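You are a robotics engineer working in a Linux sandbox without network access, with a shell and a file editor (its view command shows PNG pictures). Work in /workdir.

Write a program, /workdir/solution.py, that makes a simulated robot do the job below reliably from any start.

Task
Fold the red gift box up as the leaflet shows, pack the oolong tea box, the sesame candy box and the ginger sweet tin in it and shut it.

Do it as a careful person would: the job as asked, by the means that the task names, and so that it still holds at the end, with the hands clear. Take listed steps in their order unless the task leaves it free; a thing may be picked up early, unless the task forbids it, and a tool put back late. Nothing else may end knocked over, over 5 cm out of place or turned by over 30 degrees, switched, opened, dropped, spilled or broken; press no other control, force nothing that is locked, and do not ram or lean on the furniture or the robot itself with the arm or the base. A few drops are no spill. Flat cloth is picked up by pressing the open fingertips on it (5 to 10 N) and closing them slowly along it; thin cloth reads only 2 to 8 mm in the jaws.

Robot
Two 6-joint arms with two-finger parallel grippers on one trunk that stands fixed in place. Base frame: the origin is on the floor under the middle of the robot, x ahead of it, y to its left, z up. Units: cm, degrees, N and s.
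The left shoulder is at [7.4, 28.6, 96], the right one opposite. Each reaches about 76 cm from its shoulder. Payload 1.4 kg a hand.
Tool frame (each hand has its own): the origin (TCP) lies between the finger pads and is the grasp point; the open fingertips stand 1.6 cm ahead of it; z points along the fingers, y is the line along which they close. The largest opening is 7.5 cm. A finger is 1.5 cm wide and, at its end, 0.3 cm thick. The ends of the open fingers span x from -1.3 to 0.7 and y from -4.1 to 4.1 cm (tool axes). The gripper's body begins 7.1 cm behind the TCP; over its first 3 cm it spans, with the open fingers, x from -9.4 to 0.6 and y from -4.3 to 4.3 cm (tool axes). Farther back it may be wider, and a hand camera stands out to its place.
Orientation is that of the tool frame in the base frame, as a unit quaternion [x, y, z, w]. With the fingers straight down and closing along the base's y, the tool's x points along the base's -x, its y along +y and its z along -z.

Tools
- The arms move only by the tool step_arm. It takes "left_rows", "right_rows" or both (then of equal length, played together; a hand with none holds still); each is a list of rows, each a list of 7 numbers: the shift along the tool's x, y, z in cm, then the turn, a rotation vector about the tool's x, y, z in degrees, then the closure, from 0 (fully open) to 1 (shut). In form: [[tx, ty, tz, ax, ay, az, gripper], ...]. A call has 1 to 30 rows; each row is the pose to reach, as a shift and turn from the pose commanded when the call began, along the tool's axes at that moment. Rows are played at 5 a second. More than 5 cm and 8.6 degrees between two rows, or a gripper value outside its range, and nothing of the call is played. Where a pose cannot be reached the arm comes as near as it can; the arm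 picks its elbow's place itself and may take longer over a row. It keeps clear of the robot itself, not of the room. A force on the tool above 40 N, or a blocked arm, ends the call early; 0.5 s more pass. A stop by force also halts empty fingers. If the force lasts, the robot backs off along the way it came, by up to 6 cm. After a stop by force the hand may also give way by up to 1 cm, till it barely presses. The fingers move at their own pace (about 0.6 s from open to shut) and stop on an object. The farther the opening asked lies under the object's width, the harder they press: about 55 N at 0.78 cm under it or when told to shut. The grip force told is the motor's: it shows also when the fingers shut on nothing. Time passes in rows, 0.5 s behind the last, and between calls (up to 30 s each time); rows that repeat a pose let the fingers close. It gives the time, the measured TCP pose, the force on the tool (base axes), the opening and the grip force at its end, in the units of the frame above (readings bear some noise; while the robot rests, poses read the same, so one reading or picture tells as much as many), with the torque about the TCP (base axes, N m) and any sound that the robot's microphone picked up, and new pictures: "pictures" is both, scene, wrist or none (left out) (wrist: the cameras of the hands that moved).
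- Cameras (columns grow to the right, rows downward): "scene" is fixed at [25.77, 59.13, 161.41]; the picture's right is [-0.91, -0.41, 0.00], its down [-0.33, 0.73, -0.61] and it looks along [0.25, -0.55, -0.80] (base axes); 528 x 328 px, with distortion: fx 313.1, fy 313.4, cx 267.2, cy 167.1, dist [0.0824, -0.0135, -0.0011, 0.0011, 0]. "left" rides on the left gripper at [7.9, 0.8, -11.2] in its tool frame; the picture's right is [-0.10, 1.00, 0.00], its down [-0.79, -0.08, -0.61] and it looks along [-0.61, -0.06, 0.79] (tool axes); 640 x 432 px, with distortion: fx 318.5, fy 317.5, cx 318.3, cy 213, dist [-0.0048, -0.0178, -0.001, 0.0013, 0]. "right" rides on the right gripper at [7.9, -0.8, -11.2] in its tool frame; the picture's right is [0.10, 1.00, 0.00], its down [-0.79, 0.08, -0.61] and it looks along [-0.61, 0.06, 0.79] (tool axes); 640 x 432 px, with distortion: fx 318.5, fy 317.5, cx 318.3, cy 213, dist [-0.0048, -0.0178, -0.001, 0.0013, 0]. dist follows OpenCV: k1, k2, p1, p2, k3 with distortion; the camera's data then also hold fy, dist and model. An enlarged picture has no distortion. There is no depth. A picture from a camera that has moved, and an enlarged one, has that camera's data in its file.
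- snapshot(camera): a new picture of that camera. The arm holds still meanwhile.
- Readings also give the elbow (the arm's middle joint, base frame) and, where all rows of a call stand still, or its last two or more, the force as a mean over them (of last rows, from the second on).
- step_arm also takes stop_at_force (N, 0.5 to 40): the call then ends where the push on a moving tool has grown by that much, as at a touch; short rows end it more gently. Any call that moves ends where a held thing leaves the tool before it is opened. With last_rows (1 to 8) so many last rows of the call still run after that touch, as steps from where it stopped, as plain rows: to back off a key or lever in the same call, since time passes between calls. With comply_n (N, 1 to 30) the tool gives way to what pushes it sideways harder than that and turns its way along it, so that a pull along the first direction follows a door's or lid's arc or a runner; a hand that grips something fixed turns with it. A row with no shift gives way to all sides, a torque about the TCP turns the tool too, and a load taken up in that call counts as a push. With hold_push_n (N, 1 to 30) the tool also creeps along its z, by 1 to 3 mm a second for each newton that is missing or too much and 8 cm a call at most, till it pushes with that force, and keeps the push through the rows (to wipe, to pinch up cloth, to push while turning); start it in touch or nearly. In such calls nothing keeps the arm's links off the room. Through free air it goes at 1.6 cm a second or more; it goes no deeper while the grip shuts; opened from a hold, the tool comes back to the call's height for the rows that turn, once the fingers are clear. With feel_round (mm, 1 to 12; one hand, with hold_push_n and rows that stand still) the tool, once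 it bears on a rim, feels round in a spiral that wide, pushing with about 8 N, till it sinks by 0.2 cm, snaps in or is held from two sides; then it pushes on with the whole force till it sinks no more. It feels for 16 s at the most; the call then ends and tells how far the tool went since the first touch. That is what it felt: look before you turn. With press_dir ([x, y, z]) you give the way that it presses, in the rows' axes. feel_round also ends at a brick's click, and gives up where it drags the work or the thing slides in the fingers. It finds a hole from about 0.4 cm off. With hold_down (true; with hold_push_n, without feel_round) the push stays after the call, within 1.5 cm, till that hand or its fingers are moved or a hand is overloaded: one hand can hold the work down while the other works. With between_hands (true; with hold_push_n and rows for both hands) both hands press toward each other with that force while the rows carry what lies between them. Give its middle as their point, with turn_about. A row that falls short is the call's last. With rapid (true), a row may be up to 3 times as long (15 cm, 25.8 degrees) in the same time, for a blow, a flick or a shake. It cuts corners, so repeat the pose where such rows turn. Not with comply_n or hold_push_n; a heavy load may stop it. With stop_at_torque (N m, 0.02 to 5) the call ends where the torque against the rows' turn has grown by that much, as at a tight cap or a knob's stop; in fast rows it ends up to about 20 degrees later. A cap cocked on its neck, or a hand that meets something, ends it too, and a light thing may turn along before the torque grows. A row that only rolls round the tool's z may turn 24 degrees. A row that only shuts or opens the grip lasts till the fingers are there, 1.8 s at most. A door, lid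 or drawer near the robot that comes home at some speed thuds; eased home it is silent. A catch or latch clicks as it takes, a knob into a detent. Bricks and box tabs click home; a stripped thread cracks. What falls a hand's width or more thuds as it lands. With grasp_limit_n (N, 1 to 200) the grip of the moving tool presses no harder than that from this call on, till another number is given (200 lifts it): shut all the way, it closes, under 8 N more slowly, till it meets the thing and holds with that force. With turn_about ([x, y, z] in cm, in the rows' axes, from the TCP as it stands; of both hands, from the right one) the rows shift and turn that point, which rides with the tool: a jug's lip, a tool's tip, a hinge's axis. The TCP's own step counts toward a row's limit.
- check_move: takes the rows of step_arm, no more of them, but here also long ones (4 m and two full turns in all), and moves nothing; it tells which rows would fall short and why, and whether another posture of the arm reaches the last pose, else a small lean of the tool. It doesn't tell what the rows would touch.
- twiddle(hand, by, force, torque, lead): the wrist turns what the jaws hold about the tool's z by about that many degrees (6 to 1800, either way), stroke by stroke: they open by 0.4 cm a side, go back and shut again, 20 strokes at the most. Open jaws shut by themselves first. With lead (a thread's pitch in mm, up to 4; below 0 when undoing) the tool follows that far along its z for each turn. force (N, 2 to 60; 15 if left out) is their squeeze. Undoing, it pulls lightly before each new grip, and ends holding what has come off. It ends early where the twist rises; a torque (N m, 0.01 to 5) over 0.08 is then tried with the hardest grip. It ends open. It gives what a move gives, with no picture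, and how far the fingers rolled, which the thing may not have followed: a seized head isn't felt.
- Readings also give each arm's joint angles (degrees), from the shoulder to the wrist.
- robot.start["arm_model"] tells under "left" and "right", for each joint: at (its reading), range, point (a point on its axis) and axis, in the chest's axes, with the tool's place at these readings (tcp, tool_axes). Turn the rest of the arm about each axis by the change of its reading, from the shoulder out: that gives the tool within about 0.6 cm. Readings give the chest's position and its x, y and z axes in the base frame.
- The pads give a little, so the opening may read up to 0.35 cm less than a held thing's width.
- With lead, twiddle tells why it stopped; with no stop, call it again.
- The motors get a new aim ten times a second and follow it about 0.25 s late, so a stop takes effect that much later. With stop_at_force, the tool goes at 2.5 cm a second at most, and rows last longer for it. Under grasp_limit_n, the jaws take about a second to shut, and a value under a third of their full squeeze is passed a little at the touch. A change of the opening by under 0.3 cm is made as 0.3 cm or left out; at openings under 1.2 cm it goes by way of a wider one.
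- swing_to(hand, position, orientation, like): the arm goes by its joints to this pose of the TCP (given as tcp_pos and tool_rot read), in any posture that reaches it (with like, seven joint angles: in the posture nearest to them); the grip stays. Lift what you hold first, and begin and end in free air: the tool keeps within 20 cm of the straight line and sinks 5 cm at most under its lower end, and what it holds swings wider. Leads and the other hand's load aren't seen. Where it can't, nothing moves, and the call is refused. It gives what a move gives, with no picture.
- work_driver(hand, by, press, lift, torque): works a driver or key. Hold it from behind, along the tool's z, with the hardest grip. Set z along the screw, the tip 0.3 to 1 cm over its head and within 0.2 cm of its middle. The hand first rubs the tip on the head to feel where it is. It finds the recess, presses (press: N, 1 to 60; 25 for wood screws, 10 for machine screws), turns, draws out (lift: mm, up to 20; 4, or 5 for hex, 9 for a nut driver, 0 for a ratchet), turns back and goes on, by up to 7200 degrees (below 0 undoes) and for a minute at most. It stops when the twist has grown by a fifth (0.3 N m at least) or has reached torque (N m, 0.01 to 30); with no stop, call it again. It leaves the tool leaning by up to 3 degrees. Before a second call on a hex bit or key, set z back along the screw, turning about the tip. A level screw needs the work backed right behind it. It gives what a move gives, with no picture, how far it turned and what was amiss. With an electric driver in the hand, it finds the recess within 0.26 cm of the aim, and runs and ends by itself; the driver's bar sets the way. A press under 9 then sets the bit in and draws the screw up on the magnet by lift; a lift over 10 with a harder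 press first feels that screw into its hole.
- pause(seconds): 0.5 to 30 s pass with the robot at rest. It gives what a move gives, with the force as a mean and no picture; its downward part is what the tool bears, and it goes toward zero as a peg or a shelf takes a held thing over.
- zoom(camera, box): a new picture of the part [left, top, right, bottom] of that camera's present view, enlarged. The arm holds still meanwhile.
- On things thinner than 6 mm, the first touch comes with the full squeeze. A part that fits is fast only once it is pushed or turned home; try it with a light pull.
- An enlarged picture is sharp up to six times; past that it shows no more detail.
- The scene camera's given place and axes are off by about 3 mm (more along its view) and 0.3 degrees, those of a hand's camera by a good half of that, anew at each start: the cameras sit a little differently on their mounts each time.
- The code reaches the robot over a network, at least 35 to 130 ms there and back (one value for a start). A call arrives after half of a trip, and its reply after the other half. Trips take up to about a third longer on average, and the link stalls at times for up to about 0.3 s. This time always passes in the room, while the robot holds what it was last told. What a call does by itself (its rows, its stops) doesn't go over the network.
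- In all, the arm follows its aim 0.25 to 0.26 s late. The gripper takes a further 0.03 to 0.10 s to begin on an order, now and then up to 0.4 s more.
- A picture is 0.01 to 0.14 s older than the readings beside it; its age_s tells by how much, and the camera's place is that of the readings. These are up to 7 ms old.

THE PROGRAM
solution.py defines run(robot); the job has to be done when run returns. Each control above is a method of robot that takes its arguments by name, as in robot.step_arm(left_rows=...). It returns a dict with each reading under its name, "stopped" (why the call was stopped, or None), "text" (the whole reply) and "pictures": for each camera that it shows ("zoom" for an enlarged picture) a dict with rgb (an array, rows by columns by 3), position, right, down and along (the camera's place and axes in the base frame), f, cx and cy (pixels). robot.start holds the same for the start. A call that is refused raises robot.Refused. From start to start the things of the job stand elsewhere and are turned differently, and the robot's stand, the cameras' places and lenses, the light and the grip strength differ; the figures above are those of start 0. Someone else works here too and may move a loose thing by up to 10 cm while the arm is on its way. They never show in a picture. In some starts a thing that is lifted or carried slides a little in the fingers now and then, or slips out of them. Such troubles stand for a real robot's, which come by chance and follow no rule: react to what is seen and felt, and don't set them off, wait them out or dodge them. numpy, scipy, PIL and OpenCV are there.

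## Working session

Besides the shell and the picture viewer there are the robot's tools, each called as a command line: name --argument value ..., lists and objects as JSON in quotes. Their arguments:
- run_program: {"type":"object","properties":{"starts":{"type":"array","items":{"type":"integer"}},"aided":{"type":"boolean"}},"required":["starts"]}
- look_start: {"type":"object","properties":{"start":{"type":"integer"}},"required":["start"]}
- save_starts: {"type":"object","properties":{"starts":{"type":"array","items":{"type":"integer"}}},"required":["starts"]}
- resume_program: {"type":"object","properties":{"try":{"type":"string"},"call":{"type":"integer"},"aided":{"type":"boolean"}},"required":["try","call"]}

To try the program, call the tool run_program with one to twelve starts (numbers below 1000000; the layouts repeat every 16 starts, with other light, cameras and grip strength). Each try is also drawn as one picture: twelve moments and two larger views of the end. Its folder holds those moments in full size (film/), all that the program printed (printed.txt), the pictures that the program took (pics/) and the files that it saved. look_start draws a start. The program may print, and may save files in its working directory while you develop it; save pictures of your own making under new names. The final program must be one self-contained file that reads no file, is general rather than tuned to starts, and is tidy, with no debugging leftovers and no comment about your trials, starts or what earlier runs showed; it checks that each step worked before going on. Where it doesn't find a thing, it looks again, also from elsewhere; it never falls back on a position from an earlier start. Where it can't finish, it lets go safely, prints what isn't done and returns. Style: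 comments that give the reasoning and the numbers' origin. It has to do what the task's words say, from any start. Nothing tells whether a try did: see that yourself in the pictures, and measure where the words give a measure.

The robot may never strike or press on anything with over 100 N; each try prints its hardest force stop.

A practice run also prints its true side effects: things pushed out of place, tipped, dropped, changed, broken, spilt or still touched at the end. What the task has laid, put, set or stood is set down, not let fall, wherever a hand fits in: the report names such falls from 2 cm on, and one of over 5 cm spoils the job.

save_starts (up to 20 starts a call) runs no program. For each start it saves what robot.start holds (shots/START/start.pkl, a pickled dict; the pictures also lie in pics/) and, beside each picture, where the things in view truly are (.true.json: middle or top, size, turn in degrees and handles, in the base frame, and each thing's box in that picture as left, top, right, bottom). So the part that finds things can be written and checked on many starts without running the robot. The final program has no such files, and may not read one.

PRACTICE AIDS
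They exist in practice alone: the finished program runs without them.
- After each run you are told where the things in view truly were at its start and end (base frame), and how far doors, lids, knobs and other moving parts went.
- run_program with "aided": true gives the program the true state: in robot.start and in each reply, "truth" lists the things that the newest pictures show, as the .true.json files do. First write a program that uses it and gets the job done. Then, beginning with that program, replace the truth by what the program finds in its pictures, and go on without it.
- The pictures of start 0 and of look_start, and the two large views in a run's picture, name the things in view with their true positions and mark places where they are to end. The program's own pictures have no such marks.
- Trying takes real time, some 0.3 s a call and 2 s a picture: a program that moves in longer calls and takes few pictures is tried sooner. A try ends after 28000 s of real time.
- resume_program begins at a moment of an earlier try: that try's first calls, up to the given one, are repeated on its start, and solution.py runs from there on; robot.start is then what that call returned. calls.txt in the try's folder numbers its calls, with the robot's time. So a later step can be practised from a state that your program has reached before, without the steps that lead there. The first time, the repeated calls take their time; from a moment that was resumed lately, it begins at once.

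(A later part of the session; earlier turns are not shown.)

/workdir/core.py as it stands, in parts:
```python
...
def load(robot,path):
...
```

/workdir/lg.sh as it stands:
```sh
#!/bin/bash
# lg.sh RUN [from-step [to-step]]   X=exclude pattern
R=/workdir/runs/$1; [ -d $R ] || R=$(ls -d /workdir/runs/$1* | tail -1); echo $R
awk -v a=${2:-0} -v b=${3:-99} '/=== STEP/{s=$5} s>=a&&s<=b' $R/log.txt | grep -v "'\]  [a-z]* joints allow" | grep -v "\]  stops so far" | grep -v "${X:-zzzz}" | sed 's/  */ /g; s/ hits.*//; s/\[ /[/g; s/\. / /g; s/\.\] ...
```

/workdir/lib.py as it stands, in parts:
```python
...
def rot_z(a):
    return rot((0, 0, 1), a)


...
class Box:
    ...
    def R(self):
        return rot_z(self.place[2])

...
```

```bash
cd /workdir && N=90 W=230 X=" learn " ./lg.sh 086_start81 14 14; sed -n 1005,1110p s5_fold.py
```

```text
/workdir/runs/086_start81
1086  === STEP 14 shut real 3077
1086  place shut:2207 [40 11 -92]
1087  go carry:1361 l tip [-1.1 -9.4 3.7] goal [-0.6 -9.4 4 ] F [-0.7 1.6 -1 ] w 0.21 g 60
1088  go press:1369 l tip [-2.9 -6.5 3.5] goal [-2.3 -6.3 3.9] F [-2.1 2.1 13.4] w 0.21 g 60
1090  see hold:1404 [40.1 10.3 -94.3] err [0.2 0 0.9] Lwalltop=89(80) Linner=90(99) Rwalltop=90(82) Rinner=90(97)
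1091  go release:1379 l tip [-3.1 -6.7 3.6] goal [-2.6 -6.6 3.9] F [-0.7 1.3 5.1] w 0.21 g 60
1092  go release:1379 l tip [-3.1 -6.7 3.6] goal [-2.6 -6.7 3.9] F [-2.1 0.7 8.3] w 0.21 g 60
1093  go release:1381 l tip [-3.1 -6.7 3.7] goal [-2.6 -6.7 3.9] F [-2.1 2.6 0.2] w 0.21 g 60
1094  go release:1382 l tip [-2.8 -7.2 3.7] goal [-2.6 -6.7 3.9] F [0.6 -0.8 0.2] w 4.46 g 0
1095  go release:1383 l tip [-2.8 -7.7 10.8] goal [-2.7 -7.2 11 ] F [-0.1 -2.5 -1.3] w 4.46 g 0
1096  go let_go:1390 l tip [-26.7 -10.6 20.5] goal [-28.3 -9.3 20.3] F [-0.7 -0.9 -1.1] w 4.46 g 0
1097  go close_lid:2176 l tip [0.1 16.1 23.5] goal [-0.8 17.2 23.9] F [-1.2 -6.9 -3 ] w 7.46 g 0
1100  lid=-29 Rwalltop=82 Lwalltop=80 Linner=99 Llidwing=92 Rinner=97 tuckflap=67 Rlidwing=90 tilt 0 true tip [-0.2 15.8 23.4] z [44 27 -86] y [-2 96 29] n39
1103  see close_lid:2176 [40 10.3 -94.6] err [0.2 0.1 0.7] lid=-30(-29) tuckflap=67(67) Lwalltop=89(80) Linner=90(99) Rwalltop=90(82) Rinner=90(97)
1104  go close_lid:2179 l tip [-0.1 14.7 21.9] goal [0 14.9 22.6] F [0.7 6.3 2.6] w 7.46 g 0
1107  lid=-29 Rwalltop=82 Lwalltop=80 Linner=99 Llidwing=92 Rinner=97 tuckflap=67 Rlidwing=90 tilt 0 true tip [-0.2 14.3 21.7] z [45 25 -86] y [-1 96 28] n33
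1108  go close_lid:2181 l tip [-0.1 13.7 21.5] goal [0 14.1 22 ] F [-0.2 2.6 2.2] w 7.46 g 0
1109  go close_lid:2181 l tip [-0 12.3 20.8] goal [-0 13.4 21.7] F [-0.6 -0 2.6] w 7.46 g 0
1112  lid=-23 Rwalltop=82 Lwalltop=80 Linner=99 Llidwing=92 Rinner=97 tuckflap=95 Rlidwing=90 tilt 0 true tip [0.8 12 20.8] z [45 23 -87] y [-1 97 25] n30
1113  go close_lid:2181 l tip [-0.2 12.1 20.6] goal [0 12.9 21.1] F [-1.5 -5.5 -0.8] w 7.46 g 0
1114  go close_lid:2181 l tip [-0.1 11.8 20.3] goal [0 12 20.6] F [-0.4 3 3.1] w 7.46 g 0
1117  lid=-21 Rwalltop=82 Lwalltop=80 Linner=99 Llidwing=92 Rinner=97 tuckflap=104 Rlidwing=90 tilt 0 true tip [0.5 11.3 20 ] z [43 18 -88] y [1 98 20] n34
1118  go close_lid:2181 l tip [-0.2 11.4 19.6] goal [-0 11.2 20 ] F [-0.7 -2.1 2.4] w 7.46 g 0
1119  go close_lid:2181 l tip [-0.2 11.4 19.6] goal [0 10.7 19.6] F [-0.5 -1.9 2.3] w 7.46 g 0
1122  lid=-19 Rwalltop=82 Lwalltop=80 Linner=99 Llidwing=92 Rinner=97 tuckflap=112 Rlidwing=90 tilt 0 true tip [0.5 11 19.4] z [43 14 -89] y [0 99 16] n29
1123  go close_lid:2182 l tip [-0.1 9.7 19.3] goal [0 9.3 19.5] F [-0.5 -2.1 3.2] w 4.70 g 0
1126  lid=-18 Rwalltop=82 Lwalltop=80 Linner=99 Llidwing=92 Rinner=97 tuckflap=115 Rlidwing=90 tilt 0 true tip [0.5 9.3 19 ] z [45 12 -88] y [-0 99 14] n50
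1127  go close_lid:2184 l tip [-0.1 9.7 19.3] goal [0 8.5 19.3] F [-1 0.7 2.3] w 4.42 g 0
1130  lid=-18 Rwalltop=82 Lwalltop=80 Linner=99 Llidwing=92 Rinner=97 tuckflap=114 Rlidwing=90 tilt 0 true tip [0.4 9.3 19 ] z [45 12 -89] y [-0 99 14] n52
1131  go close_lid:2184 l tip [-0 8.6 19.3] goal [-0 7.6 18.9] F [-0.2 2.2 3.3] w 4.10 g 0
1132  go close_lid:2184 l tip [-0 7.2 19 ] goal [0 6.8 18.5] F [-0.3 -0.3 3.7] w 4.10 g 0
1135  lid=-8 Rwalltop=82 Lwalltop=80 Linner=99 Llidwing=92 Rinner=97 tuckflap=114 Rlidwing=90 tilt 0 true tip [0.6 6.9 18.7] z [44 3 -90] y [-0 100 3] n43
1136  go close_lid:2186 l tip [0 4.2 17.8] goal [-0 5.4 18.1] F [-0.2 1.7 2.4] w 4.11 g 0
1139  lid=5 Rwalltop=82 Lwalltop=80 Linner=99 Llidwing=92 Rinner=97~ tuckflap=116 Rlidwing=90 tilt 0 true tip [1 3.9 17.5] z [45 -7 -89] y [-1 100 -9] n36
1140  go close_lid:2186 l tip [0 3.9 17.6] goal [0 4.3 17.6] F [-0.6 -0.5 5.1] w 4.11 g 0
1141  go close_lid:2186 l tip [0 3.3 17.1] goal [0 3.2 17 ] F [-0.4 -0.3 2.4] w 4.13 g 1
1144  lid=6 Rwalltop=82 Lwalltop=80 Linner=99 Llidwing=92 Rinner=97~ tuckflap=117 Rlidwing=90 tilt 0 true tip [1 3.1 16.9] z [46 -12 -88] y [-2 99 -14] n24
1145  go close_lid:2186 l tip [0.1 2.1 16.4] goal [-0 2.1 16.6] F [0.6 3.6 3.2] w 4.14 g 2
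1146  go close_lid:2186 l tip [0.1 1 15.9] goal [-0 1.2 16.1] F [0.7 2.6 2.8] w 4.14 g 2
1149  lid=20 Rwalltop=82 Lwalltop=80 Linner=99 Llidwing=92 Rinner=97~ tuckflap=119 Rlidwing=90 tilt 0 true tip [0.6 0.8 15.3] z [44 3 -90] y [1 100 3] n36
1150  go close_lid:2186 l tip [0.1 0.1 15.3] goal [0 0.2 15.5] F [1.5 2.2 2.1] w 4.14 g 3
1151  go close_lid:2186 l tip [-0 -0.9 14.8] goal [0 -0.6 14.8] F [1.1 1.8 1.9] w 4.14 g 2
1154  lid=31 Rwalltop=82 Lwalltop=80 Linner=99 Llidwing=92 Rinner=97 tuckflap=128 Rlidwing=90 tilt 0 true tip [0.5 -0.5 14.3] z [45 20 -87] y [1 97 23] n41
1155  go close_lid:2186 l tip [-0.1 -1.8 14.1] goal [-0 -1.4 14 ] F [-2 -1.2 1.4] w 4.14 g 2
1156  go close_lid:2186 l tip [-0.1 -2.4 13.4] goal [-0 -2.1 13.1] F [-0.1 3.2 3.2] w 4.14 g 2
1159  lid=41 Rwalltop=82 Lwalltop=80 Linner=99 Llidwing=92 Rinner=97 tuckflap=120 Rlidwing=90 tilt 0 true tip [0.7 -1.9 12.8] z [44 37 -82] y [-0 91 41] n11
1160  ! close_lid:2186 ['l'] stopped in row 2 (left hand): the held thing left the tool; the commanded pose is now the measured one stopped in row 2 (left hand): the held thing left the tool; the commanded pose is now the measured
1160  go close_lid:2186 l tip [-0.1 -2.9 12.3] goal [-0 -2.6 12.2] F [-0.1 -0.4 2.1] w 4.08 g 2
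1163  lid=48 Rwalltop=82 Lwalltop=80 Linner=99 Llidwing=92 Rinner=97 tuckflap=122 Rlidwing=90 tilt 0 true tip [0.8 -2.3 11.9] z [44 45 -78] y [-1 87 50] n12
1164  go close_lid:2186 l tip [-0 -3.1 11.4] goal [0 -3 11.4] F [-0.8 -1.2 4.1] w 4.08 g 2
1167  lid=53 Rwalltop=82 Lwalltop=80 Linner=99 Llidwing=92 Rinner=97~ tuckflap=122 Rlidwing=90 tilt 0 true tip [0.7 -2.8 10.9] z [45 50 -74] y [-0 83 56] n21
1169  see close_lid:2188 [39.7 10.5 -94.2] err [0.2 0.2 -0 ] lid=54(54) tuckflap=114(122) Lwalltop=89(80) Linner=90(99) Rwalltop=90(82) Rinner=90(97)
1170  go close_lid:2190 l tip [0.2 -3.2 10.7] goal [0 -3.4 10.5] F [-0 -2.1 4.7] w 4.10 g 2
1173  lid=58 Rwalltop=82 Lwalltop=80 Linner=99 Llidwing=92 Rinner=97 tuckflap=122 Rlidwing=90 tilt 0 true tip [1 -4 10.7] z [47 57 -68] y [0 77 64] n0
1174  go close_lid:2190 l tip [0.2 -3.6 9.9] goal [0 -3.6 9.8] F [-1.6 -1.3 4.2] w 4.10 g 3
1175  go close_lid:2190 l tip [0.2 -3.7 9.4] goal [0 -3.7 9.3] F [-1.6 -0.7 2.9] w 4.10 g 3
1178  lid=66 Rwalltop=82 Lwalltop=80 Linner=99 Llidwing=92 Rinner=97 tuckflap=120 Rlidwing=90 tilt 0 true tip [1 -3.7 9.3] z [46 64 -61] y [2 69 73] n5
1179  go close_lid:2192 l tip [-0.2 -5.7 8.8] goal [0 -6.2 9.1] F [-0.8 -0.7 2 ] w 7.50 g 1
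1182  lid=69 Rwalltop=82 Lwalltop=80 Linner=99 Llidwing=92 Rinner=97 tuckflap=103 Rlidwing=90 tilt 0 true tip [0.5 -5.5 8.8] z [43 37 -82] y [-0 91 41] n15
1183  go close_lid:2194 l tip [-0.1 -6 8.3] goal [0 -6.5 8.6] F [-0.3 -0.8 2.3] w 7.50 g 0
1184  go close_lid:2194 l tip [-0.2 -6.6 7.6] goal [-0 -6.8 8 ] F [0.7 -1.1 2.7] w 7.50 g 1
1187  lid=80 Rwalltop=82 Lwalltop=80 Linner=99 Llidwing=92 Rinner=97 tuckflap=98 Rlidwing=90 tilt 0 true tip [0.7 -8.2 7.9] z [44 31 -84] y [0 94 35] n38
1188  go close_lid:2194 l tip [-0.1 -6.6 7.6] goal [-0 -7 7.3] F [-2 -3.7 9.2] w 7.49 g 0
1189  go close_lid:2194 l tip [-0.1 -6.4 7.7] goal [0 -7.1 6.7] F [-2.1 -6.7 15 ] w 7.49 g 0
1192  lid=83 Rwalltop=82 Lwalltop=80 Linner=99 Llidwing=92 Rinner=97 tuckflap=95 Rlidwing=90 tilt 0 true tip [0.7 -6.5 7.8] z [44 22 -87] y [-2 97 23] n15
1193  go close_lid:2194 l tip [-0 -6.6 7.5] goal [0 -7.1 6.4] F [-3.4 -6.6 21 ] w 7.49 g 0
1196  lid=83 Rwalltop=82 Lwalltop=80 Linner=99 Llidwing=92~ Rinner=97 tuckflap=95 Rlidwing=90 tilt 0 true tip [0.9 -6.9 7.4] z [45 18 -88] y [-2 98 19] n4
1198  go close_lid:2197 l tip [0 -6.9 14.4] goal [0 -6.8 14.9] F [-0.5 -0.1 -1.4] w 7.49 g 0
1201  lid=83 Rwalltop=82 Lwalltop=80 Linner=99 Llidwing=92~ Rinner=97 tuckflap=96 Rlidwing=90 tilt 0 true tip [1 -7.1 14.5] z [44 17 -88] y [-2 98 18] n10
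1204  see close_lid:2202 [39.5 10.5 -94.3] err [0.2 0.2 0.9] lid=83(83) tuckflap=89(96) Lwalltop=89(80) Linner=90(99) Rwalltop=90(82) Rinner=90(97)
1205  go shut:2213 l tip [-26.6 -9.5 20.3] goal [-28.1 -8.6 20.3] F [2 -2.3 -1.5] w 7.49 g 0
1205  === END real 3265
    raise Stuck(f'the tabs of the {hand} wall do not click in')


# -------------------------------------------------------------------------------------- the lid

def on_tuck(b, lid, tuck, radius=4.1, closure=1):
    """The left hand's pinch on the tuck flap; `lid` is the lid's angle to the table."""
    flat = (-4 - .7 * (radius - 4.1), TUCK_CREASE + radius, 0)
    place = b.box.point('tuck flap', flat, {'lid': lid - b.angle('back wall'), 'tuck flap': tuck})
    return b.at(place, rot_x(max(lid + tuck, 100) - 90) @ rot_y(-35) @ DOWN, closure, np.zeros(3))


def twist_tuck(b):
    lid, tuck = b.angle('back wall', 'lid'), b.angle('tuck flap')
    b.approach('left', lambda: on_tuck(b, lid, tuck, 11, .4))
    b.track('left', on_tuck(b, lid, tuck, 8.5, .4), on_tuck(b, lid, tuck, 4.1, .4), speed=2)
    b.move('left', *[on_tuck(b, lid, tuck)] * 2, grasp_limit_n=45)
    if b.width('left') > .08:
        b.track('left', *[on_tuck(b, *angles) for angles in np.linspace((lid, tuck), (56, 101), 9)[1:]], speed=1.5)
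        b.wait(25)
        b.relax('left')
        lid, tuck = 77, 58
        b.move('left', on_tuck(b, 64, 82), on_tuck(b, 72, 66), on_tuck(b, lid, tuck), speed=1.5)
    b.move('left', *[on_tuck(b, lid, tuck, closure=.55)] * 2)
    b.move('left', on_tuck(b, lid, tuck, 10, .55), speed=2)
    b.see('left', guess={'lid': (lid - b.angle('back wall'), 8), 'tuck flap': (tuck, 15)})


def fold_tuck(b):
    """Fold the tuck flap while bending the lid back, which opens the box for packing. The flap is
    left springy (about 58): its push on the front wall is what will keep the lid shut."""
    hold(b, 'right', wide=True)
    for _ in range(4):
        attempt(b, 'left', twist_tuck)
        if b.angle('tuck flap') > 45 and b.angle('lid') < -4:
            b.park('left')
            return
    raise Stuck('the tuck flap does not stay folded')


def astride(b, lid, tuck, force=(0, 0), width=JAWS, back=0):
    """The left hand astride the tuck's crease, its front finger 3.7 cm down the flap's outer face."""
    R = rot_x(ramp(lid + tuck, (137, 17), (180, 6), (195, 0), (215, -9), (276, 48))) @ rot_y(-27) @ DOWN
    angles, closure = {'lid': lid - b.angle('back wall'), 'tuck flap': tuck}, closure_for(width)
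    place = b.box.point('tuck flap', (0, TUCK_CREASE + 3.7, -.2 - back), angles)
    return b.at(place, R, closure, finger(R, (0, 1, 0), closure), (0, *force))


def on_lid(b, lid, press, tilt, width=JAWS, back=0):
    """The left hand's rear finger on the lid, near the tuck's crease."""
    R, closure = rot_x(tilt) @ rot_y(-27) @ DOWN, closure_for(width)
    place = b.box.point('lid', (0, 23, -.2 - back), {'lid': lid - b.angle('back wall')})
    return b.at(place, R, closure, finger(R, (0, -1, 0), closure), (0, 0, -press))


def close_lid(b):
    """The flap only passes behind the front wall when it is folded beyond 105. So lid and flap are
    held as a V between the fingers, which also leaves no net push that would slide the box."""
    def pushing(lid, tuck, push, width=JAWS):
        return astride(b, lid, tuck, (-push * sin(lid + tuck), push * cos(lid + tuck)), width)

    b.approach('left', lambda: astride(b, b.angle('back wall', 'lid'), b.angle('tuck flap'), back=3), 'lid', 'tuck flap')
    lid, tuck = b.angle('back wall', 'lid'), b.angle('tuck flap')
    gain = ramp(lid, (80, 1), (130, 0))     # a lid that leans forward already has no room to follow
    b.move('left', astride(b, lid, tuck, back=1), speed=2)
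    way = zip((0, 1, 2, 5, 8, 10), (*np.linspace(tuck, 94, 4), 101, 106), (1, 3, 4, 5, 6, 6))
    b.track('left', *[pushing(lid + gain * more, t, push) for more, t, push in way], speed=1)
    b.move('left', *[pushing(lid + gain * 10, 106, 6, width) for width in (6.8, 6.1, 5.4, 4.7)], speed=1)
    way = ((13, 108, 4.4), (17, 112, 4.1), (21, 115, 4.1))
    b.track('left', *[astride(b, lid + gain * more, t, (1, -6), width) for more, t, width in way], speed=1)
    way = [*np.arange(142, lid + gain * 21 + 2, -6)[::-1], 147]
    b.track('left', *[astride(b, a, 115, (0, ramp(a, (100, -6), (150, -4))), 4.1) for a in way], speed=1)
    squeeze = b.now['left_gripper_force']       # 2 to 3 N while the V springs against the fingers
    b.see('left', guess={'lid': (57, 6), 'tuck flap': (114, 10)}, moved=2)
    if squeeze > 1 or b.angle('tuck flap') > 104:
        b.track('left', *[astride(b, a, 115, (0, -4), 4.1) for a in (152, 156, 159)], speed=1)
        # Turning the hand upright about the rear fingertip lets the flap spring against the wall.
        b.move('left', *[on_lid(b, 160, 5, *how) for how in ((42, 4.4), (35, 4.9), (29, 5.8), (22, JAWS))], speed=1)
        way = ((164, 6), (169, 7), (174, 8), (179, 9), (181, 14))
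        b.track('left', *[on_lid(b, a, press, ramp(a, (160, 22), (180, 10))) for a, press in way], speed=1, free=True)
        b.wait(30)      # the lid's crease sets while it is held down
        b.relax('left')
        b.move('left', *[on_lid(b, 178, 0, 10, back=back) for back in (0, 2, 8)], speed=1)
    else:
        p, R = b.pose('left')
        b.move('left', *[Goal(p, R, 0)] * 3)
        b.back_off('left', 10)
    b.see('left', guess={'lid': (88, 30), 'tuck flap': (90, 20)}, moved=2)


def shut(b):
    keys = [('left', astride(b, *angles, back=back)) for *angles, back in ((79, 58, 3), (100, 115, 0), (159, 115, 0))]
    place = b.best_place((41, 11, -92), keys + [(h, Grip.pose(b.box, h, True)) for h in ('left',)])
    hold(b, 'left', place, wide=True)
    let_go(b)
    for _ in range(4):
        attempt(b, 'left', close_lid)
        if b.angle('lid') > 83:
            b.park('left')
            return
    raise Stuck('the lid does not stay shut')
```

```bash
cd /workdir && cat s6_pack.py
```

```text
# -------------------------------------------------------------------------------------- packing

PADS = vec(0, 0, .9)    # the middle of the pads' bearing on a low thing, in the tool frame
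HOLD = 1.15             # its height over the thing's bottom, which leaves the tips 0.5 cm clear
PACK_PLACE = (40, 12, -122)


class Item:
    """A thing to pack: its size, and the spot in the box over which the hand lets it go.

    The three lie side by side, clear of where the wings and the tuck flap will come down. The
    fingers thicken upward, so near a wall the hand has to lean away from it by `lean`.
    """

    def __init__(self, name, colour, size, spot, lean):
        self.name, self.colour, self.size, self.spot, self.lean = name, colour, size, spot, lean
        self.round = size[0] == size[1]
        self.place = None       # x, y, z of the middle of its bottom, and its heading
        self.level = None       # the height of what it lies on
        self.missed = []        # places at which the hand's camera has not found it

    def outline(self):
        if self.round:
            return self.size[0] / 2 * np.c_[cos(np.arange(0, 360, 15)), sin(np.arange(0, 360, 15))]
        return rectangle(*self.size[:2])

    def corners(self, place):
        flat = self.outline() @ rot_z(place[3])[:2, :2].T
        return np.vstack([np.c_[flat, np.full(len(flat), z)] for z in (0, self.size[2])]) + place[:3]


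def items():
    return [Item('oolong tea box', 'green', (11.5, 4.6, 2.2), (-1.6, 2.9), 17),
            Item('sesame candy box', 'yellow', (10, 4.4, 1.8), (-3.3, -2.2), -17),
            Item('ginger sweet tin', 'orange', (4.9, 4.9, 1.8), (5.1, -1.7), -14)]


def patch(view, item, expected):
    """The item's silhouette: the hull of its colour's blob near `expected`, which fills in print
    and glare. The tin's gold rim reads as yellow."""
    mask = cv2.morphologyEx(view.colour(item.colour), cv2.MORPH_OPEN, np.ones((3, 3), np.uint8))
    if item.round:
        mask = np.maximum(mask, view.colour('yellow') * cv2.dilate(mask, np.ones((15, 15), np.uint8)))
    count, labels = cv2.connectedComponents(np.uint8(cv2.morphologyEx(mask, cv2.MORPH_CLOSE, np.ones((5, 5)))))
    nearness = np.exp(-cv2.distanceTransform(1 - expected, cv2.DIST_L2, 3) / 60)
    weights = np.bincount(labels.ravel(), (mask * nearness).ravel(), count)[1:]
    inside = np.bincount(labels.ravel(), expected.ravel(), count) / np.bincount(labels.ravel(), None, count).clip(1)
    silhouette = np.zeros(mask.shape, np.uint8)
    if count > 1:
        blobs = [1 + weights.argmax(), *(1 + np.flatnonzero(inside[1:] > .8))]
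        cv2.fillConvexPoly(silhouette, cv2.convexHull(cv2.findNonZero(np.uint8(np.isin(labels, blobs)))), 1)
    return silhouette


def off_rim(tray, points):
    """How far points lie outside the tray's rim; negative on the tray."""
    return (np.abs((points[..., :2] - tray[:2]) @ rot_z(tray[2])[:2, :2]) - (8, 12)).max(-1)


def search_item(b, item, views, reach):
    """Look for the item's colour and shape on the table, up to `reach` cm from the tray."""
    beside_box = (np.abs((MAP - b.box.place[:2]) @ b.box.R[:2, :2]) > (12, 8)).any(2)
    where = (MAP[..., 0] > b.edge + 1) & (MAP[..., 1] > -48) & (off_rim(b.tray, MAP) < reach) & beside_box
    for place in item.missed:
        where &= np.linalg.norm(MAP - place[:2], axis=2) > 5
    seen = np.max([view.from_above(view.colour(item.colour), 2) for view in views], 0) * where
    place, match = best_match(seen, -.3 * seen, [item.outline()], [0] if item.round else range(0, 180, 6))
    if match < .25:
        return False
    item.place = vec(*place[:2], TABLE + (.4 if off_rim(b.tray, place) < 0 else .15), place[2])
    item.level = item.place[2]
    return True


def fit_item(item, view, play=.9):
    """Fit the item's outline to its silhouette; tells whether the two agree. Its size in the picture
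    gives its height too, within `play` cm of the expected, which makes up for the arm's own error."""
    camera = view.camera()

    def covered(points):
        hull = cv2.convexHull(np.int32(16 * project(camera, points).clip(-999, 1999)))
        return cv2.fillConvexPoly(np.zeros(view.red.shape, np.uint8), hull, 1, shift=4)

    def cost(place):
        """One less the overlap of the two, over their union. Glare may hide the top's colour."""
        corners = item.corners(place)
        outline, top = covered(corners), covered(corners[len(corners) // 2:])
        both, glare = cv2.countNonZero(outline & mask), cv2.countNonZero(top & ~mask)
        union = cv2.countNonZero(outline) + cv2.countNonZero(mask) - both - .8 * glare
        off = abs(place[2] - item.level)
        return 1 - both / max(union, 1) + .01 * off ** 2 + max(off - play, 0)

    place, ray = item.place.copy(), item.place[:3] - camera['position']
    flat = [(1, 0, 0, 0), (0, 1, 0, 0)] + [(0, 0, 0, 10)] * (not item.round)
    for axes, sizes in ((flat, (3, 1.5, .7, .3)), (flat + [(*ray / np.linalg.norm(ray), 0)], (.6, .3, .15, .07))):
        mask = patch(view, item, covered(item.corners(place)))
        place = descend(cost, place, axes, sizes)
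    if cost(place) > (.4 if play else .75) or mask.sum() < 300:
        return False
    item.place = place
    return True


def over_item(item, heading, tilt, lean, height=0, width=6.6):
    """The right hand astride the item, its camera toward `heading` and its fingers tilted away.
    Higher up it keeps to the camera's side, which brings the whole item into the picture."""
    heading += 0 if item.round else wrap(item.place[3] - heading, 180)
    R = rot_z(heading) @ rot_x(lean) @ aimed(180, tilt, 0)
    place = item.place[:3] + rot_z(heading) @ (ramp(height, (1, 0), (8, 4)), 0, HOLD + height)
    return Goal(place - R @ PADS, R, closure_for(width))


def into_box(b, item, tilt, spot, width):
    """The way down into the box: through its middle, then aside and leaning, until the item's
    lower edge touches the floor. Tilted, the hand's broad back clears the left wall."""
    low = 2 * HALF_CARD + HOLD * cos(item.lean) + item.size[1] / 2 * abs(sin(item.lean))
    return [b.at((spot[0], y, z), rot_x(lean) @ aimed(180, tilt, 0), closure_for(width), PADS)
            for y, z, lean in ((-.8, 12, 4), (.2 * spot[1], 8, .2 * item.lean), (.6 * spot[1], 5.5, .6 * item.lean),
                               (spot[1], 4.2, item.lean), (spot[1], low, item.lean))]


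def hand_gaps(b, goal, frames):
    """How well the right hand fits at a goal: its reach, and its room to the box, the trunk, the
    things on the table and the cabinet on the right."""
    q, miss = b.arm['right'].solve(goal.p, goal.R)
    S = b.arm['right'].spheres(q, goal.closure)
    return [b.arm['right'].slack(q) / 5 - 4 * miss, panel_gap(frames, S) + .5, trunk_gap(S) + .5,
            (S[20:, 2] - S[20:, 3]).min() - TABLE - 2.6, (S[:, 1] - S[:, 3] + 49 + 99 * (S[:, 0] < b.edge + 26)).min()]


def plan_grasp(b, item):
    """The heading, tilt and lean of the hand that suit both the tray and the box best."""
    frames = b.box.frames()

    def cost(goals):
        gaps = np.array([hand_gaps(b, goal, frames) for goal in goals]).min(0)
        return (np.maximum(2 - gaps, 0) ** 2).sum()

    headings = range(0, 360, 30) if item.round else (item.place[3], item.place[3] + 180)
    plans = []
    for tilt in range(15, 41, 5):
        placing = cost(into_box(b, item, tilt, item.spot, item.size[1] + 1))
        for heading, lean in itertools.product(headings, (0, 10, -10)):
            goals = [over_item(item, heading, tilt, lean, z) for z in (0, 8)]
            tips = goals[0].p + np.outer((3.7, -3.7), goals[0].R[:, 1])     # must not land on the tray's rim
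            on_rim = max(3 - np.abs(off_rim(b.tray, tips) + .3).min(), 0)
            plans.append((placing + cost(goals) + .02 * abs(lean) + .7 * on_rim ** 2, heading, tilt, lean))
    return min(plans)[1:]


def find_item(b, item):
    """Search the scene and the right hand's view; failing that, look again from elsewhere."""
    x, y = b.tray[:2]
    lookouts = [(min(x, 46) - 9, y, 100), (32, -30, 98), (36, -12, 104), (30, -42, 100)]
    for place in (None, *lookouts):
        if place:
            b.travel('right', Goal(place, DOWN, 0))
        views = [b.view('scene'), b.view('right')]
        if any(search_item(b, item, views, reach) for reach in ((1, 12, 40) if place else (1,))):
            return
    if not item.missed:
        raise Stuck(f'the {item.name} is nowhere to be seen')
    item.missed = []
    find_item(b, item)


def pick(b, item):
    """Home in on the item with the hand's camera and lift it with a light grip; gives the tilt."""
    def over(*how):
        return over_item(item, heading, tilt, lean, *how)

    def shift():
        """By how much a new picture moves the item's corners; None if it does not show the item."""
        before = item.corners(item.place)
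        if fit_item(item, b.view('right')):
            return np.abs(item.corners(item.place) - before).max()

    for _ in range(4):      # till it is seen where it was expected
        heading, tilt, lean = plan_grasp(b, item)
        b.travel('right', over(8))
        moved = shift()
        if moved is None or moved < 3:
            break
    for _ in range(4):
        if moved is not None and moved < 5:
            b.track('right', over(3.2), speed=2)
            moved = shift()
        if moved is None or moved < .7:
            break
    if moved is None or moved > 1.5:
        item.missed += [item.place] * (moved is None)
        item.place = None
        return None
    b.track('right', over(2.8), over(1), over(0), speed=1.2)
    if b.pose('right')[0][2] < over(0).p[2] + .8:       # else a finger has landed on something
        b.move('right', *[over(0, 0)] * 8, grasp_limit_n=9)
    if abs(b.width('right') - item.size[1]) > .7:
        b.relax('right')
        b.move('right', *[over(0)] * 3, over(8))
        item.place = None
        return None
    p, R = over(0).p, over(0).R
    b.load['right'] = [(*R.T @ (corner - p), .3) for corner in item.corners(item.place)]
    b.move('right', over(1, 0), over(5, 0), speed=1.5)
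    return tilt


def set_down(b, item, tilt):
    """Carry the item into the box, allowing for any slip in the fingers, and let it go."""
    def way(width, slip=np.zeros(3)):
        return [goal.shifted(-slip) for goal in into_box(b, item, tilt, item.spot, width)]

    b.approach('right', lambda: way(0)[0])
    p, R = b.pose('right')
    item.place = vec(*p + R @ PADS - (0, 0, HOLD), b.box.place[2])
    unslipped, item.level = item.place[:3].copy(), item.place[2]
    fit_item(item, b.view('right'))
    if b.width('right') < 1:
        raise Dropped
    slip = b.box.R @ np.clip(b.box.R.T @ (item.place[:3] - unslipped), (-2, 0, -.8), (2, 0, 0))
    b.track('right', *way(0, slip)[1:], speed=1.5)
    b.load['right'] = []
    opened = way(item.size[1] + 1.1, slip)
    b.move('right', *[opened[-1]] * 4)
    b.move('right', *opened[-2::-1], speed=1.5)
    b.relax('right')


def look_in(b):
    """Look down into the box, which also sets the arm's offsets right for working in it."""
    b.approach('right', lambda: over_box(b))
    b.look('right')


def over_box(b):
    return b.at((2.5, -1, 13), rot_x(4) @ aimed(180, 14, 0), 0, PADS)


def lies_in_box(b, item):
    """Whether the item is seen on the box's floor, short of its walls."""
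    look_in(b)
    item.place = vec(*b.box.origin + b.box.R @ (*item.spot, 2 * HALF_CARD), b.box.place[2])
    item.level = item.place[2]
    if not fit_item(item, b.view('right'), play=0):
        item.place = None
        return False
    return (np.abs((item.corners(item.place) - b.box.origin) @ b.box.R)[:, :2] < (10.3, 7.2)).all()


def pack(b, item):
    """An item that slips out on the way is found and picked up again."""
    tilt = None
    for _ in range(7):
        try:
            if not b.load['right']:
                if item.place is None:
                    find_item(b, item)
                tilt = pick(b, item)
            if b.load['right']:
                set_down(b, item, tilt)
                if lies_in_box(b, item):
                    return
        except (Dropped, Bumped):
            if abs(b.width('right') - item.size[1]) > .7 or not b.load['right']:
                b.load['right'] = []
            b.back_off('right')
            if not b.load['right'] and lies_in_box(b, item):
                return
    raise Stuck(f'the {item.name} cannot be brought into the box')


def make_ready(b):
    """Turn the box so that the right arm reaches into it along its length."""
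    keys = [('right', into_box(b, item, 25, item.spot, 0)[i]) for item in items() for i in (0, -1)]
    keys += [('right', over_box(b)), ('right', Grip.pose(b.box, 'right', True))]
    hold(b, 'right', b.best_place(PACK_PLACE, keys), wide=True)
    let_go(b)
    look_in(b)
```

```bash
cd /workdir && cat > t13.py <<'EOF'
from lib import *
import pickle,glob,sys
np.set_printoptions(precision=1,suppress=True)
for d in sorted(glob.glob('runs/%s_start*'%sys.argv[1])):
    for s in (10,11,12,14):
        try:st,M,box,g,goal,tr,ck=pickle.load(open(d+f'/step{s}.pkl','rb'))
        except Exception:continue
        t=tr['red gift box'];R=rot_z(t['yaw']);o=np.array(t['centre']);txt=''
        for n in ('oolong tea box','sesame candy box','ginger sweet tin')[:s-9]:
            x=tr[n];p=R.T@(np.array(x['centre'])-o);txt+=' %s %s %4.0f t%s%s'%(n[:3],p,(x['yaw']-t['yaw']+90)%180-90,x.get('tilt'),'~'*(abs(x['t']-t['t'])>3))
        print(d[-2:],s,txt)
EOF
python3 t13.py 086; N=60 W=200 X=" go " ./lg.sh 086_start81 9 11
```

```text
76 10  ool [-2.7  3.3  1.3]    0 t0
76 11  ool [-2.7  3.4  1.3]    0 t0 ses [-3.6 -2.3  1.1]   -1 t0
76 12  ool [-2.7  3.6  1.3]    3 t0 ses [-3.6 -2.3  1.1]   -1 t0 gin [ 3.9 -2.2  2. ]   68 t22
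76 14  ool [-2.7  3.6  1.2]    3 t0 ses [-3.6 -2.3  1. ]   -2 t0 gin [ 4.1 -2.1  1. ]   60 t0
78 10  ool [-2.6  3.5  1.3]    0 t0
78 11  ool [-2.6  3.7  1.3]    0 t0 ses [-3.8 -2.4  1.1]   -1 t0
78 12  ool [-2.6  3.8  1.3]    1 t0 ses [-3.8 -2.5  1.1]   -1 t0 gin [ 4.8 -2.   1.1]  -79 t0
78 14  ool [-2.6  3.8  1.3]    1 t0 ses [-3.8 -2.4  1.1]    0 t0~ gin [ 4.9 -1.9  1.1]  -79 t0~
79 10  ool [-1.8  3.3  1.3]    1 t0
79 11  ool [-1.8  3.6  1.3]    1 t0 ses [-2.4 -2.7  1.1]    2 t0
79 12  ool [-2.   3.8  1.3]    2 t0 ses [-2.7 -2.6  1.1]    2 t0 gin [ 4.8 -2.1  1.1]  -58 t0
79 14  ool [-1.9  3.8  1.2]    1 t0 ses [-2.7 -2.6  1. ]    2 t0 gin [ 4.8 -2.   1. ]  -58 t0~
80 10  ool [-2.   3.4  1.3]    0 t0
80 11  ool [-2.   3.5  1.3]    0 t0 ses [-3.3 -2.8  1.1]    0 t0
80 12  ool [-2.1  3.7  1.3]    1 t0 ses [-3.3 -2.8  1.1]    0 t0 gin [ 4.9 -2.1  1.1]  -84 t0
80 14  ool [-2.1  3.7  1.3]    1 t0 ses [-3.4 -2.9  1.1]    0 t0 gin [ 4.9 -2.1  1.1]  -84 t0~
81 10  ool [-1.9  3.   1.3]    2 t0
81 11  ool [-1.8  3.   1.3]    2 t0 ses [-3.6 -3.1  1.1]    2 t0
81 12  ool [-1.8  3.2  1.3]    2 t0 ses [-4.3 -3.1  1.1]    2 t0 gin [ 3.1 -3.   2. ]  -77 t22
81 14  ool [-1.8  3.2  1.3]    3 t0 ses [-4.3 -3.1  1.1]    2 t0 gin [ 3.4 -2.9  1.1]  -76 t0
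83 10  ool [-1.9  3.2  1.3]    0 t0
85 10  ool [-1.8  3.2  1.3]   -1 t0
85 11  ool [-1.8  3.6  1.3]   -2 t0 ses [-3.8 -2.7  1.1]   -1 t0
85 12  ool [-1.9  3.9  1.3]    1 t0 ses [-3.7 -2.8  1.1]    0 t0 gin [ 4.2 -2.2  1.1]  -82 t0
85 14  ool [-2.   3.9  1.2]    1 t0 ses [-3.8 -2.8  1. ]    0 t0 gin [ 4.2 -2.2  1. ]  -82 t0~
87 10  ool [-1.3  3.2  1.3]    0 t0
87 11  ool [-1.3  3.2  1.3]   -1 t0 ses [-3.  -3.   1.1]    0 t0
87 12  ool [-1.3  3.5  1.3]    3 t0 ses [-2.9 -3.1  1.1]    1 t0 gin [ 5.  -2.5  1.1]   79 t0
87 14  ool [-1.3  3.6  1.3]    3 t0 ses [-2.9 -3.1  1.1]    1 t0 gin [ 5.  -2.4  1.1]   79 t0~
/workdir/runs/086_start81
747  === STEP 9 pack oolong tea box real 2097
750  ! pick:2397 ['r'] right hand out of reach, approached as far as the arm can: row 10 (row 10: the arm can't take that pose from this posture; short by 1.1 cm and 1.0 degrees)
753  item shift:2392 oolong True [47.8 -24.7 74.4 18 ] moved [-0.2 -0.7 0 0 ] ([49.1, -23.4, 75.5], 18.0, 0)
755  item shift:2392 oolong True [47.6 -24.7 74.4 17.3] moved [-0.2 0 -0.1 -0.7] ([49.1, -23.4, 75.5], 18.0, 0)
765  see set_down:2430 [41.9 12 -126.3] err [0.2 -0 1 ] tuckflap=64(59) Lwalltop=90(81) Linner=90(98) Rwalltop=90(82) Rinner=90(97)
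765  learn set_down:2430 right
766  item set_down:2434 oolong True [42.2 12.9 85.3 -125.6] moved [0 -0.3 -0 0.7] ([42.6, 14.1, 86.3], 58.0, 6)
776  see look_in:2448 [42 11.9 -125.7] err [0.2 -0 1.6] tuckflap=63(57) Lwalltop=90(81) Rwalltop=90(82) Rinner=90(97)
776  learn look_in:2448 right
778  item lies_in_box:2461 oolong True [46.9 13.1 74.3 -124.2] moved [1.6 1.5 0 1.5] ([46.3, 12.6, 75.4], 55.0, 0)
778  === STEP 10 pack sesame candy box real 2164
784  item shift:2392 sesame True [45 -17.7 74.4 18 ] moved [-1 -0.7 0 0 ] ([46.9, -16.2, 75.3], 18.0, 0)
786  item shift:2392 sesame True [45.5 -17.6 74.4 16.4] moved [0.5 0.1 -0.1 -1.6] ([46.9, -16.2, 75.3], 18.0, 0)
793  ! set_down:2430 ['r'] right hand out of reach, approached as far as the arm can: row 14 (row 14: joint 4 at its end (1 is at the shoulder); short by 1.7 cm and 1.0 degrees)
797  see set_down:2430 [42 11.9 -125.7] err [0.2 -0 1.5] tuckflap=62(57) Lwalltop=90(81) Linner=90(98) Rwalltop=90(82) Rinner=90(97)
797  learn set_down:2430 right
798  item set_down:2434 sesame True [42.6 15.4 85.3 -125.7] moved [-0.2 -0.4 0.2 0 ] ([43.1, 16.4, 86.0], 56.0, 4)
806  ! look_in:2448 ['r'] right hand out of reach, approached as far as the arm can: row 6 (row 6: the arm can't take that pose from this posture; short by 2.7 cm and 7.0 degrees)
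809  see look_in:2448 [42.3 11.7 -125.4] err [0.2 0 0.9] Lwalltop=90(81) Rwalltop=90(82) Rinner=90(97)
811  item lies_in_box:2461 sesame True [42.4 16.6 74.3 -125.4] moved [0.1 0.9 0 0 ] ([42.7, 17.5, 75.2], 56.0, 0)
811  === STEP 11 pack ginger sweet tin real 2242
816  item shift:2392 ginger True [42.8 -9.7 74.3 0 ] moved [-1.2 -0.7 -0.1 0 ] ([44.5, -8.7, 75.3], 18.0, 0)
818  item shift:2392 ginger True [42.7 -9.5 74.3 0 ] moved [-0.2 0.2 0 0 ] ([44.5, -8.7, 75.3], 18.0, 0)
828  see set_down:2430 [42.2 11.7 -125.3] err [0.1 -0 1 ] Lwalltop=90(81) Rwalltop=90(82) Rinner=90(97)
829  item set_down:2434 ginger True [37.3 6.7 84.7 -125.3] moved [-0.9 -1 -0.1 0 ] ([38.7, 8.6, 85.4], -19.0, 6)
839  see look_in:2448 [42.8 11.3 -122.1] err [0.2 -0.1 0.1] Lwalltop=89(81) Rwalltop=90(82) Rinner=90(97)
841  item lies_in_box:2461 ginger True [39.3 11.4 74.3 -122.1] moved [0.7 3.5 0 0 ] ([39.4, 11.4, 76.1], -19.0, 22)
```

```bash
cd /workdir && for s in 76 78 79 80 81 83 85 87; do echo $s; grep -h "item set_down\|item lies_in\|learn set_down\|learn look_in\|! set_down" runs/086_start$s/log.txt | sed 's/  */ /g' | cut -c12-150; done; N=40 W=200 ./lg.sh 086_start83 10 10 | sed -n 8,26p
```

```text
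76
 learn set_down:2430 right hits 30 [ 0. 0.1 -0.2 -0.2 -0.1 0.2]
 item set_down:2434 oolong True [ 40.7 12.3 84.8 -106.8] moved [-0.2 -0.3 -0. 0. ] ([41.2, 12.9, 84.7], 74.0, 1)
 item lies_in_box:2461 oolong True [ 46.1 13.1 74.3 -107.3] moved [ 1.3 1.3 0. -0.7] ([45.8, 12.6, 75.4], 73.0, 0)
 item set_down:2434 sesame True [ 41.3 14. 84.3 -108.3] moved [-0. -0.4 0. -1.6] ([41.3, 13.9, 85.2], 73.0, 4)
 ! set_down:2441 ['r'] stopped in row 4 (right hand): the arm was blocked (forearm on something outside); the commanded pose is now the mea
 item lies_in_box:2461 sesame True [ 40.5 15. 74.3 -108.3] moved [ 0. 0.2 0. -1.5] ([40.8, 15.1, 75.2], 72.0, 0)
 item set_down:2434 ginger True [ 38.9 5.1 84.7 -106.8] moved [-0.4 -1.1 0.3 0. ] ([39.6, 6.4, 84.7], 146.0, 15)
 item lies_in_box:2461 ginger True [ 38.8 8.7 74.3 -105.8] moved [-0.1 2.3 0. 0. ] ([39.0, 7.7, 76.1], 142.0, 22)
78
 item set_down:2434 oolong True [ 39.7 13.3 84.3 -119.2] moved [-0.6 -0.7 -0.5 2.3] ([40.6, 12.9, 84.7], 58.0, 3)
 item lies_in_box:2461 oolong True [ 44.9 12.8 74.3 -123.2] moved [ 1.4 0.6 0. -1.5] ([44.9, 11.8, 75.4], 59.0, 0)
 item set_down:2434 sesame True [ 40.4 15.5 84.6 -120.8] moved [-0.4 -0.4 0.1 0.7] ([41.1, 14.9, 85.5], 59.0, 4)
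 item lies_in_box:2461 sesame True [ 40. 16.6 74.3 -123.5] moved [-0.1 0.1 0. -1.5] ([40.5, 15.9, 75.2], 58.0, 0)
 learn set_down:2430 right hits 28 [-0.2 -0.2 -0.1 -0.1 0.7 -0.1]
 item set_down:2434 ginger True [ 36.2 7.8 85.3 -121.9] moved [-0.7 -0.9 -0. 0. ] ([36.7, 7.4, 86.3], -20.0, 4)
 item lies_in_box:2461 ginger True [ 36.1 9.9 74.3 -121.5] moved [0. 1.1 0. 0. ] ([36.5, 8.3, 75.2], -20.0, 0)
79
 item lies_in_box:2461 oolong False [ 43.5 11.7 74.3 -121.6] moved [0. 0. 0. 0.] ([50.0, -26.4, 75.5], 31.0, 0)
 item set_down:2434 oolong True [ 40. 13.7 84.6 -120.9] moved [-0.3 -0. -0.3 0.7] ([40.5, 13.1, 85.3], 59.0, 6)
 item lies_in_box:2461 oolong True [ 43.5 10.3 74.3 -120.2] moved [ 0. -1.4 0. 1.5] ([44.5, 11.1, 75.4], 59.0, 0)
 item set_down:2434 sesame True [ 40.7 14.8 84.9 -121.7] moved [ 0. -0.4 0. 0. ] ([40.9, 14.2, 85.7], 61.0, 4)
 item lies_in_box:2461 sesame True [ 40.2 16. 74.3 -122.3] moved [-0.7 -0.4 0. 0.7] ([40.5, 15.4, 75.2], 59.0, 0)
 learn set_down:2430 right hits 26 [-0. 0.1 -0.1 0. 0.5 0.5]
 item set_down:2434 ginger True [ 36.9 8.2 85.1 -122.9] moved [-0.3 -0.4 -0.1 0. ] ([37.4, 7.9, 86.2], 0.0, 4)
 item lies_in_box:2461 ginger True [ 36.8 10.1 74.3 -122.3] moved [-0.1 1.1 0. 0. ] ([37.2, 8.8, 75.2], 0.0, 0)
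80
 item set_down:2434 oolong True [ 40. 13.8 84.3 -120.1] moved [-0.5 -0.3 -0.3 2.2] ([40.1, 13.5, 85.4], -122.0, 11)
 item lies_in_box:2461 oolong True [ 44.6 12.2 74.3 -119.2] moved [0.8 0.3 0. 3. ] ([44.4, 11.6, 75.4], -122.0, 0)
 item set_down:2434 sesame True [ 40.8 15.6 84.5 -120. ] moved [-0.2 0.1 0.1 2.2] ([40.9, 15.2, 85.2], -122.0, 5)
 item lies_in_box:2461 sesame True [ 40.2 16.1 74.3 -124.8] moved [-0.8 -0.1 0. -1. ] ([40.2, 16.3, 75.2], -123.0, 0)
 item set_down:2434 ginger True [ 36.2 7.5 83.9 -122.8] moved [-0.7 -0.7 0.1 0. ] ([36.5, 7.6, 85.1], 152.0, 4)
 item lies_in_box:2461 ginger True [ 36.3 9.3 74.3 -122.8] moved [-0.4 0.5 0. 0. ] ([36.5, 9.0, 75.2], 154.0, 0)
81
 learn look_in:2448 right hits 49 [ 0.9 -1.1 -0.7 -2.5 -0.7 -0.8]
 learn set_down:2430 right hits 26 [ 0.4 0.7 0.4 1.6 -1.5 0.8]
 item set_down:2434 oolong True [ 42.2 12.9 85.3 -125.6] moved [ 0. -0.3 -0. 0.7] ([42.6, 14.1, 86.3], 58.0, 6)
 learn look_in:2448 right hits 52 [-0.9 0.5 -0.2 1. 1.1 0.5]
 item lies_in_box:2461 oolong True [ 46.9 13.1 74.3 -124.2] moved [1.6 1.5 0. 1.5] ([46.3, 12.6, 75.4], 55.0, 0)
 ! set_down:2430 ['r'] right hand out of reach, approached as far as the arm can: row 14 (row 14: joint 4 at its end (1 is at the shoulder)
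 learn set_down:2430 right hits 24 [-0.2 0.2 -0.2 0.3 -0. 0.9]
 item set_down:2434 sesame True [ 42.6 15.4 85.3 -125.7] moved [-0.2 -0.4 0.2 0. ] ([43.1, 16.4, 86.0], 56.0, 4)
 item lies_in_box:2461 sesame True [ 42.4 16.6 74.3 -125.4] moved [0.1 0.9 0. 0. ] ([42.7, 17.5, 75.2], 56.0, 0)
 item set_down:2434 ginger True [ 37.3 6.7 84.7 -125.3] moved [-0.9 -1. -0.1 0. ] ([38.7, 8.6, 85.4], -19.0, 6)
 item lies_in_box:2461 ginger True [ 39.3 11.4 74.3 -122.1] moved [0.7 3.5 0. 0. ] ([39.4, 11.4, 76.1], -19.0, 22)
83
 item set_down:2434 oolong True [ 39.9 13.2 84.6 -123.6] moved [-0. -0.5 -0.2 -1.5] ([39.5, 14.2, 85.6], 59.0, 5)
 item lies_in_box:2461 oolong True [ 44.3 12. 74.3 -122.5] moved [ 0.9 0.4 0. -0.1] ([43.7, 12.5, 75.4], 58.0, 0)
 item set_down:2434 sesame True [ 39.8 13.8 84.5 -109.3] moved [-0.9 -1.1 -0.1 13. ] ([40.8, 16.2, 85.5], 63.0, 47)
 ! set_down:2441 ['r'] stopped in row 4 (right hand): the arm was blocked (forearm on something outside); the commanded pose is now the mea
 item lies_in_box:2461 sesame True [ 41.2 19.2 74.3 -119. ] moved [ 0.7 3.5 0. -0. ] ([41.3, 18.7, 78.6], 47.0, 47)
85
 item set_down:2434 oolong True [ 40.1 14.1 84.5 -122.7] moved [-0. 0.1 -0.2 0. ] ([40.2, 14.3, 85.5], 58.0, 5)
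 item lies_in_box:2461 oolong True [ 44.9 12.1 74.3 -125. ] moved [ 1.1 0.3 0. -2.3] ([44.2, 12.0, 75.4], 57.0, 0)
 item set_down:2434 sesame True [ 40.6 15.2 84.3 -119. ] moved [-0.2 -0.1 0.2 3.7] ([40.9, 15.5, 85.1], 58.0, 5)
 item lies_in_box:2461 sesame True [ 40.6 16.4 74.3 -123.3] moved [-0.3 0.6 0. 0. ] ([40.5, 16.8, 75.2], 57.0, 0)
 item set_down:2434 ginger True [ 36.5 6.8 84.7 -123. ] moved [-0.8 -1. 0.2 0. ] ([36.6, 7.4, 85.8], -26.0, 5)
 item lies_in_box:2461 ginger True [ 36.7 9.4 74.3 -122.3] moved [-0.1 1.1 0. 0. ] ([36.9, 9.6, 75.2], -24.0, 0)
87
 ! set_down:2430 ['r'] stopped in row 14 (right hand): the held thing left the tool; the commanded pose is now the measured one heard: thud
 item lies_in_box:2461 oolong False [ 43.4 11.6 74.3 -122.5] moved [0. 0. 0. 0.] ([55.0, -19.3, 75.1], 138.0, 0)
 item set_down:2434 oolong True [ 40. 13.7 84.6 -122.5] moved [-0.1 0.1 0.1 0. ] ([39.3, 13.7, 85.7], -123.0, 4)
 item lies_in_box:2461 oolong True [ 44.1 11.9 74.3 -122.5] moved [0.8 0.3 0. 0. ] ([42.9, 11.4, 75.4], -123.0, 0)
 learn set_down:2430 right hits 26 [-0.2 0.1 -0.1 0.2 0.2 0.5]
 item set_down:2434 sesame True [ 40.6 14.7 84.5 -121.6] moved [-0.3 -0.2 -0.5 0.9] ([39.8, 15.0, 85.2], -122.0, 4)
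 item lies_in_box:2461 sesame True [ 39.7 16.5 74.3 -123.1] moved [-0.6 0.5 0. 0. ] ([38.8, 16.4, 75.2], -123.0, 0)
 learn set_down:2430 right hits 30 [-0.2 0.1 -0.1 -0.4 0.5 0.4]
 item set_down:2434 ginger True [ 36.1 7.6 84.9 -123.1] moved [-0.6 -0.7 -0.1 0. ] ([35.3, 8.0, 85.7], 135.0, 5)
 item lies_in_box:2461 ginger True [ 36. 10.1 74.3 -122.7] moved [-0.3 1.5 0. 0. ] ([35.1, 9.4, 75.2], 136.0, 0)
663  go pick:2411 r tip [15.8 20.5 3.9] goal [15.6 20.6 4.1] F [0 0.4 1.3] w 6.55 g 0
664  go pick:2411 r tip [14.8 20 2.5] goal [14.9 19.9 2.3] F [-0.1 -0.6 0.1] w 6.55 g 0
665  go pick:2411 r tip [14.9 19.9 1.3] goal [14.9 19.9 1.3] F [0.2 0.7 0.9] w 6.55 g 0
666  go pick:2413 r tip [14.9 19.7 1 ] goal [14.9 19.9 1.3] F [-0.8 0.1 -0.2] w 4.35 g 9
667  go pick:2421 r tip [16.8 21 5.3] goal [16.5 21.5 6.3] F [-1.1 0.7 -1.7] w 4.35 g 9
670  go set_down:2430 r tip [-3.5 -1 11.3] goal [-5.2 -2.4 12.7] F [0.7 -0.2 1.4] w 4.35 g 9
672  see set_down:2430 [40.1 11.8 -122.3] err [0 -0.1 -0.1] tuckflap=61(51) Lwalltop=90(84) Linner=90(95)
673  item set_down:2434 sesame True [39.8 13.8 84.5 -109.3] moved [-0.9 -1.1 -0.1 13 ] ([40.8, 16.2, 85.5], 63.0, 47)
674  go set_down:2438 r tip [-4.7 -0.6 7.1] goal [-5.1 -0.5 7.6] F [6.3 -0.2 -1.4] w 4.35 g 9
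675  go set_down:2438 r tip [-5.4 -1.4 5.7] goal [-5.1 -1.4 5.1] F [-1.4 -0.1 0.4] w 4.35 g 9
676  go set_down:2438 r tip [-5.6 -2.2 4.7] goal [-5.1 -2.4 3.8] F [-0.4 0.1 0.2] w 4.35 g 9
677  go set_down:2438 r tip [-6.4 -2.3 4.5] goal [-5.1 -2.4 1.6] F [3.8 0.2 7.7] w 4.35 g 9
678  ! set_down:2441 ['r'] stopped in row 4 (right hand): the arm was blocked (forearm on something outside); the commanded pose is now the measured one stopped in row 4 (right hand): the arm was bloc
678  go set_down:2441 r tip [-6.4 -2.3 4.7] goal [-5.1 -2.4 1.6] F [0.3 0.2 3 ] w 5.55 g 0
679  go pack:2483 r tip [-6.3 -2.2 4.9] goal [-6.1 -2.2 5.1] F [-3 -0.3 -0.2] w 5.55 g 0
680  go pack:2483 r tip [-6.3 -2.2 4.8] goal [-6.1 -2.2 5.1] F [-2.9 0.8 1.4] w 7.48 g 0
681  go pack:2483 r tip [-1.8 -0.8 10.8] goal [-1.7 -0.7 11.6] F [-3.5 0.7 -0.5] w 7.50 g 0
682  go look_in:2448 r tip [2.4 -0.8 12.1] goal [0.6 -2.4 12.9] F [0.9 -0.4 -0.8] w 7.50 g 0
684  see look_in:2448 [40.9 11.7 -119 ] err [0.1 -0.1 0.2] tuckflap=61(47) Lwalltop=90(84) Linner=90(95)
```

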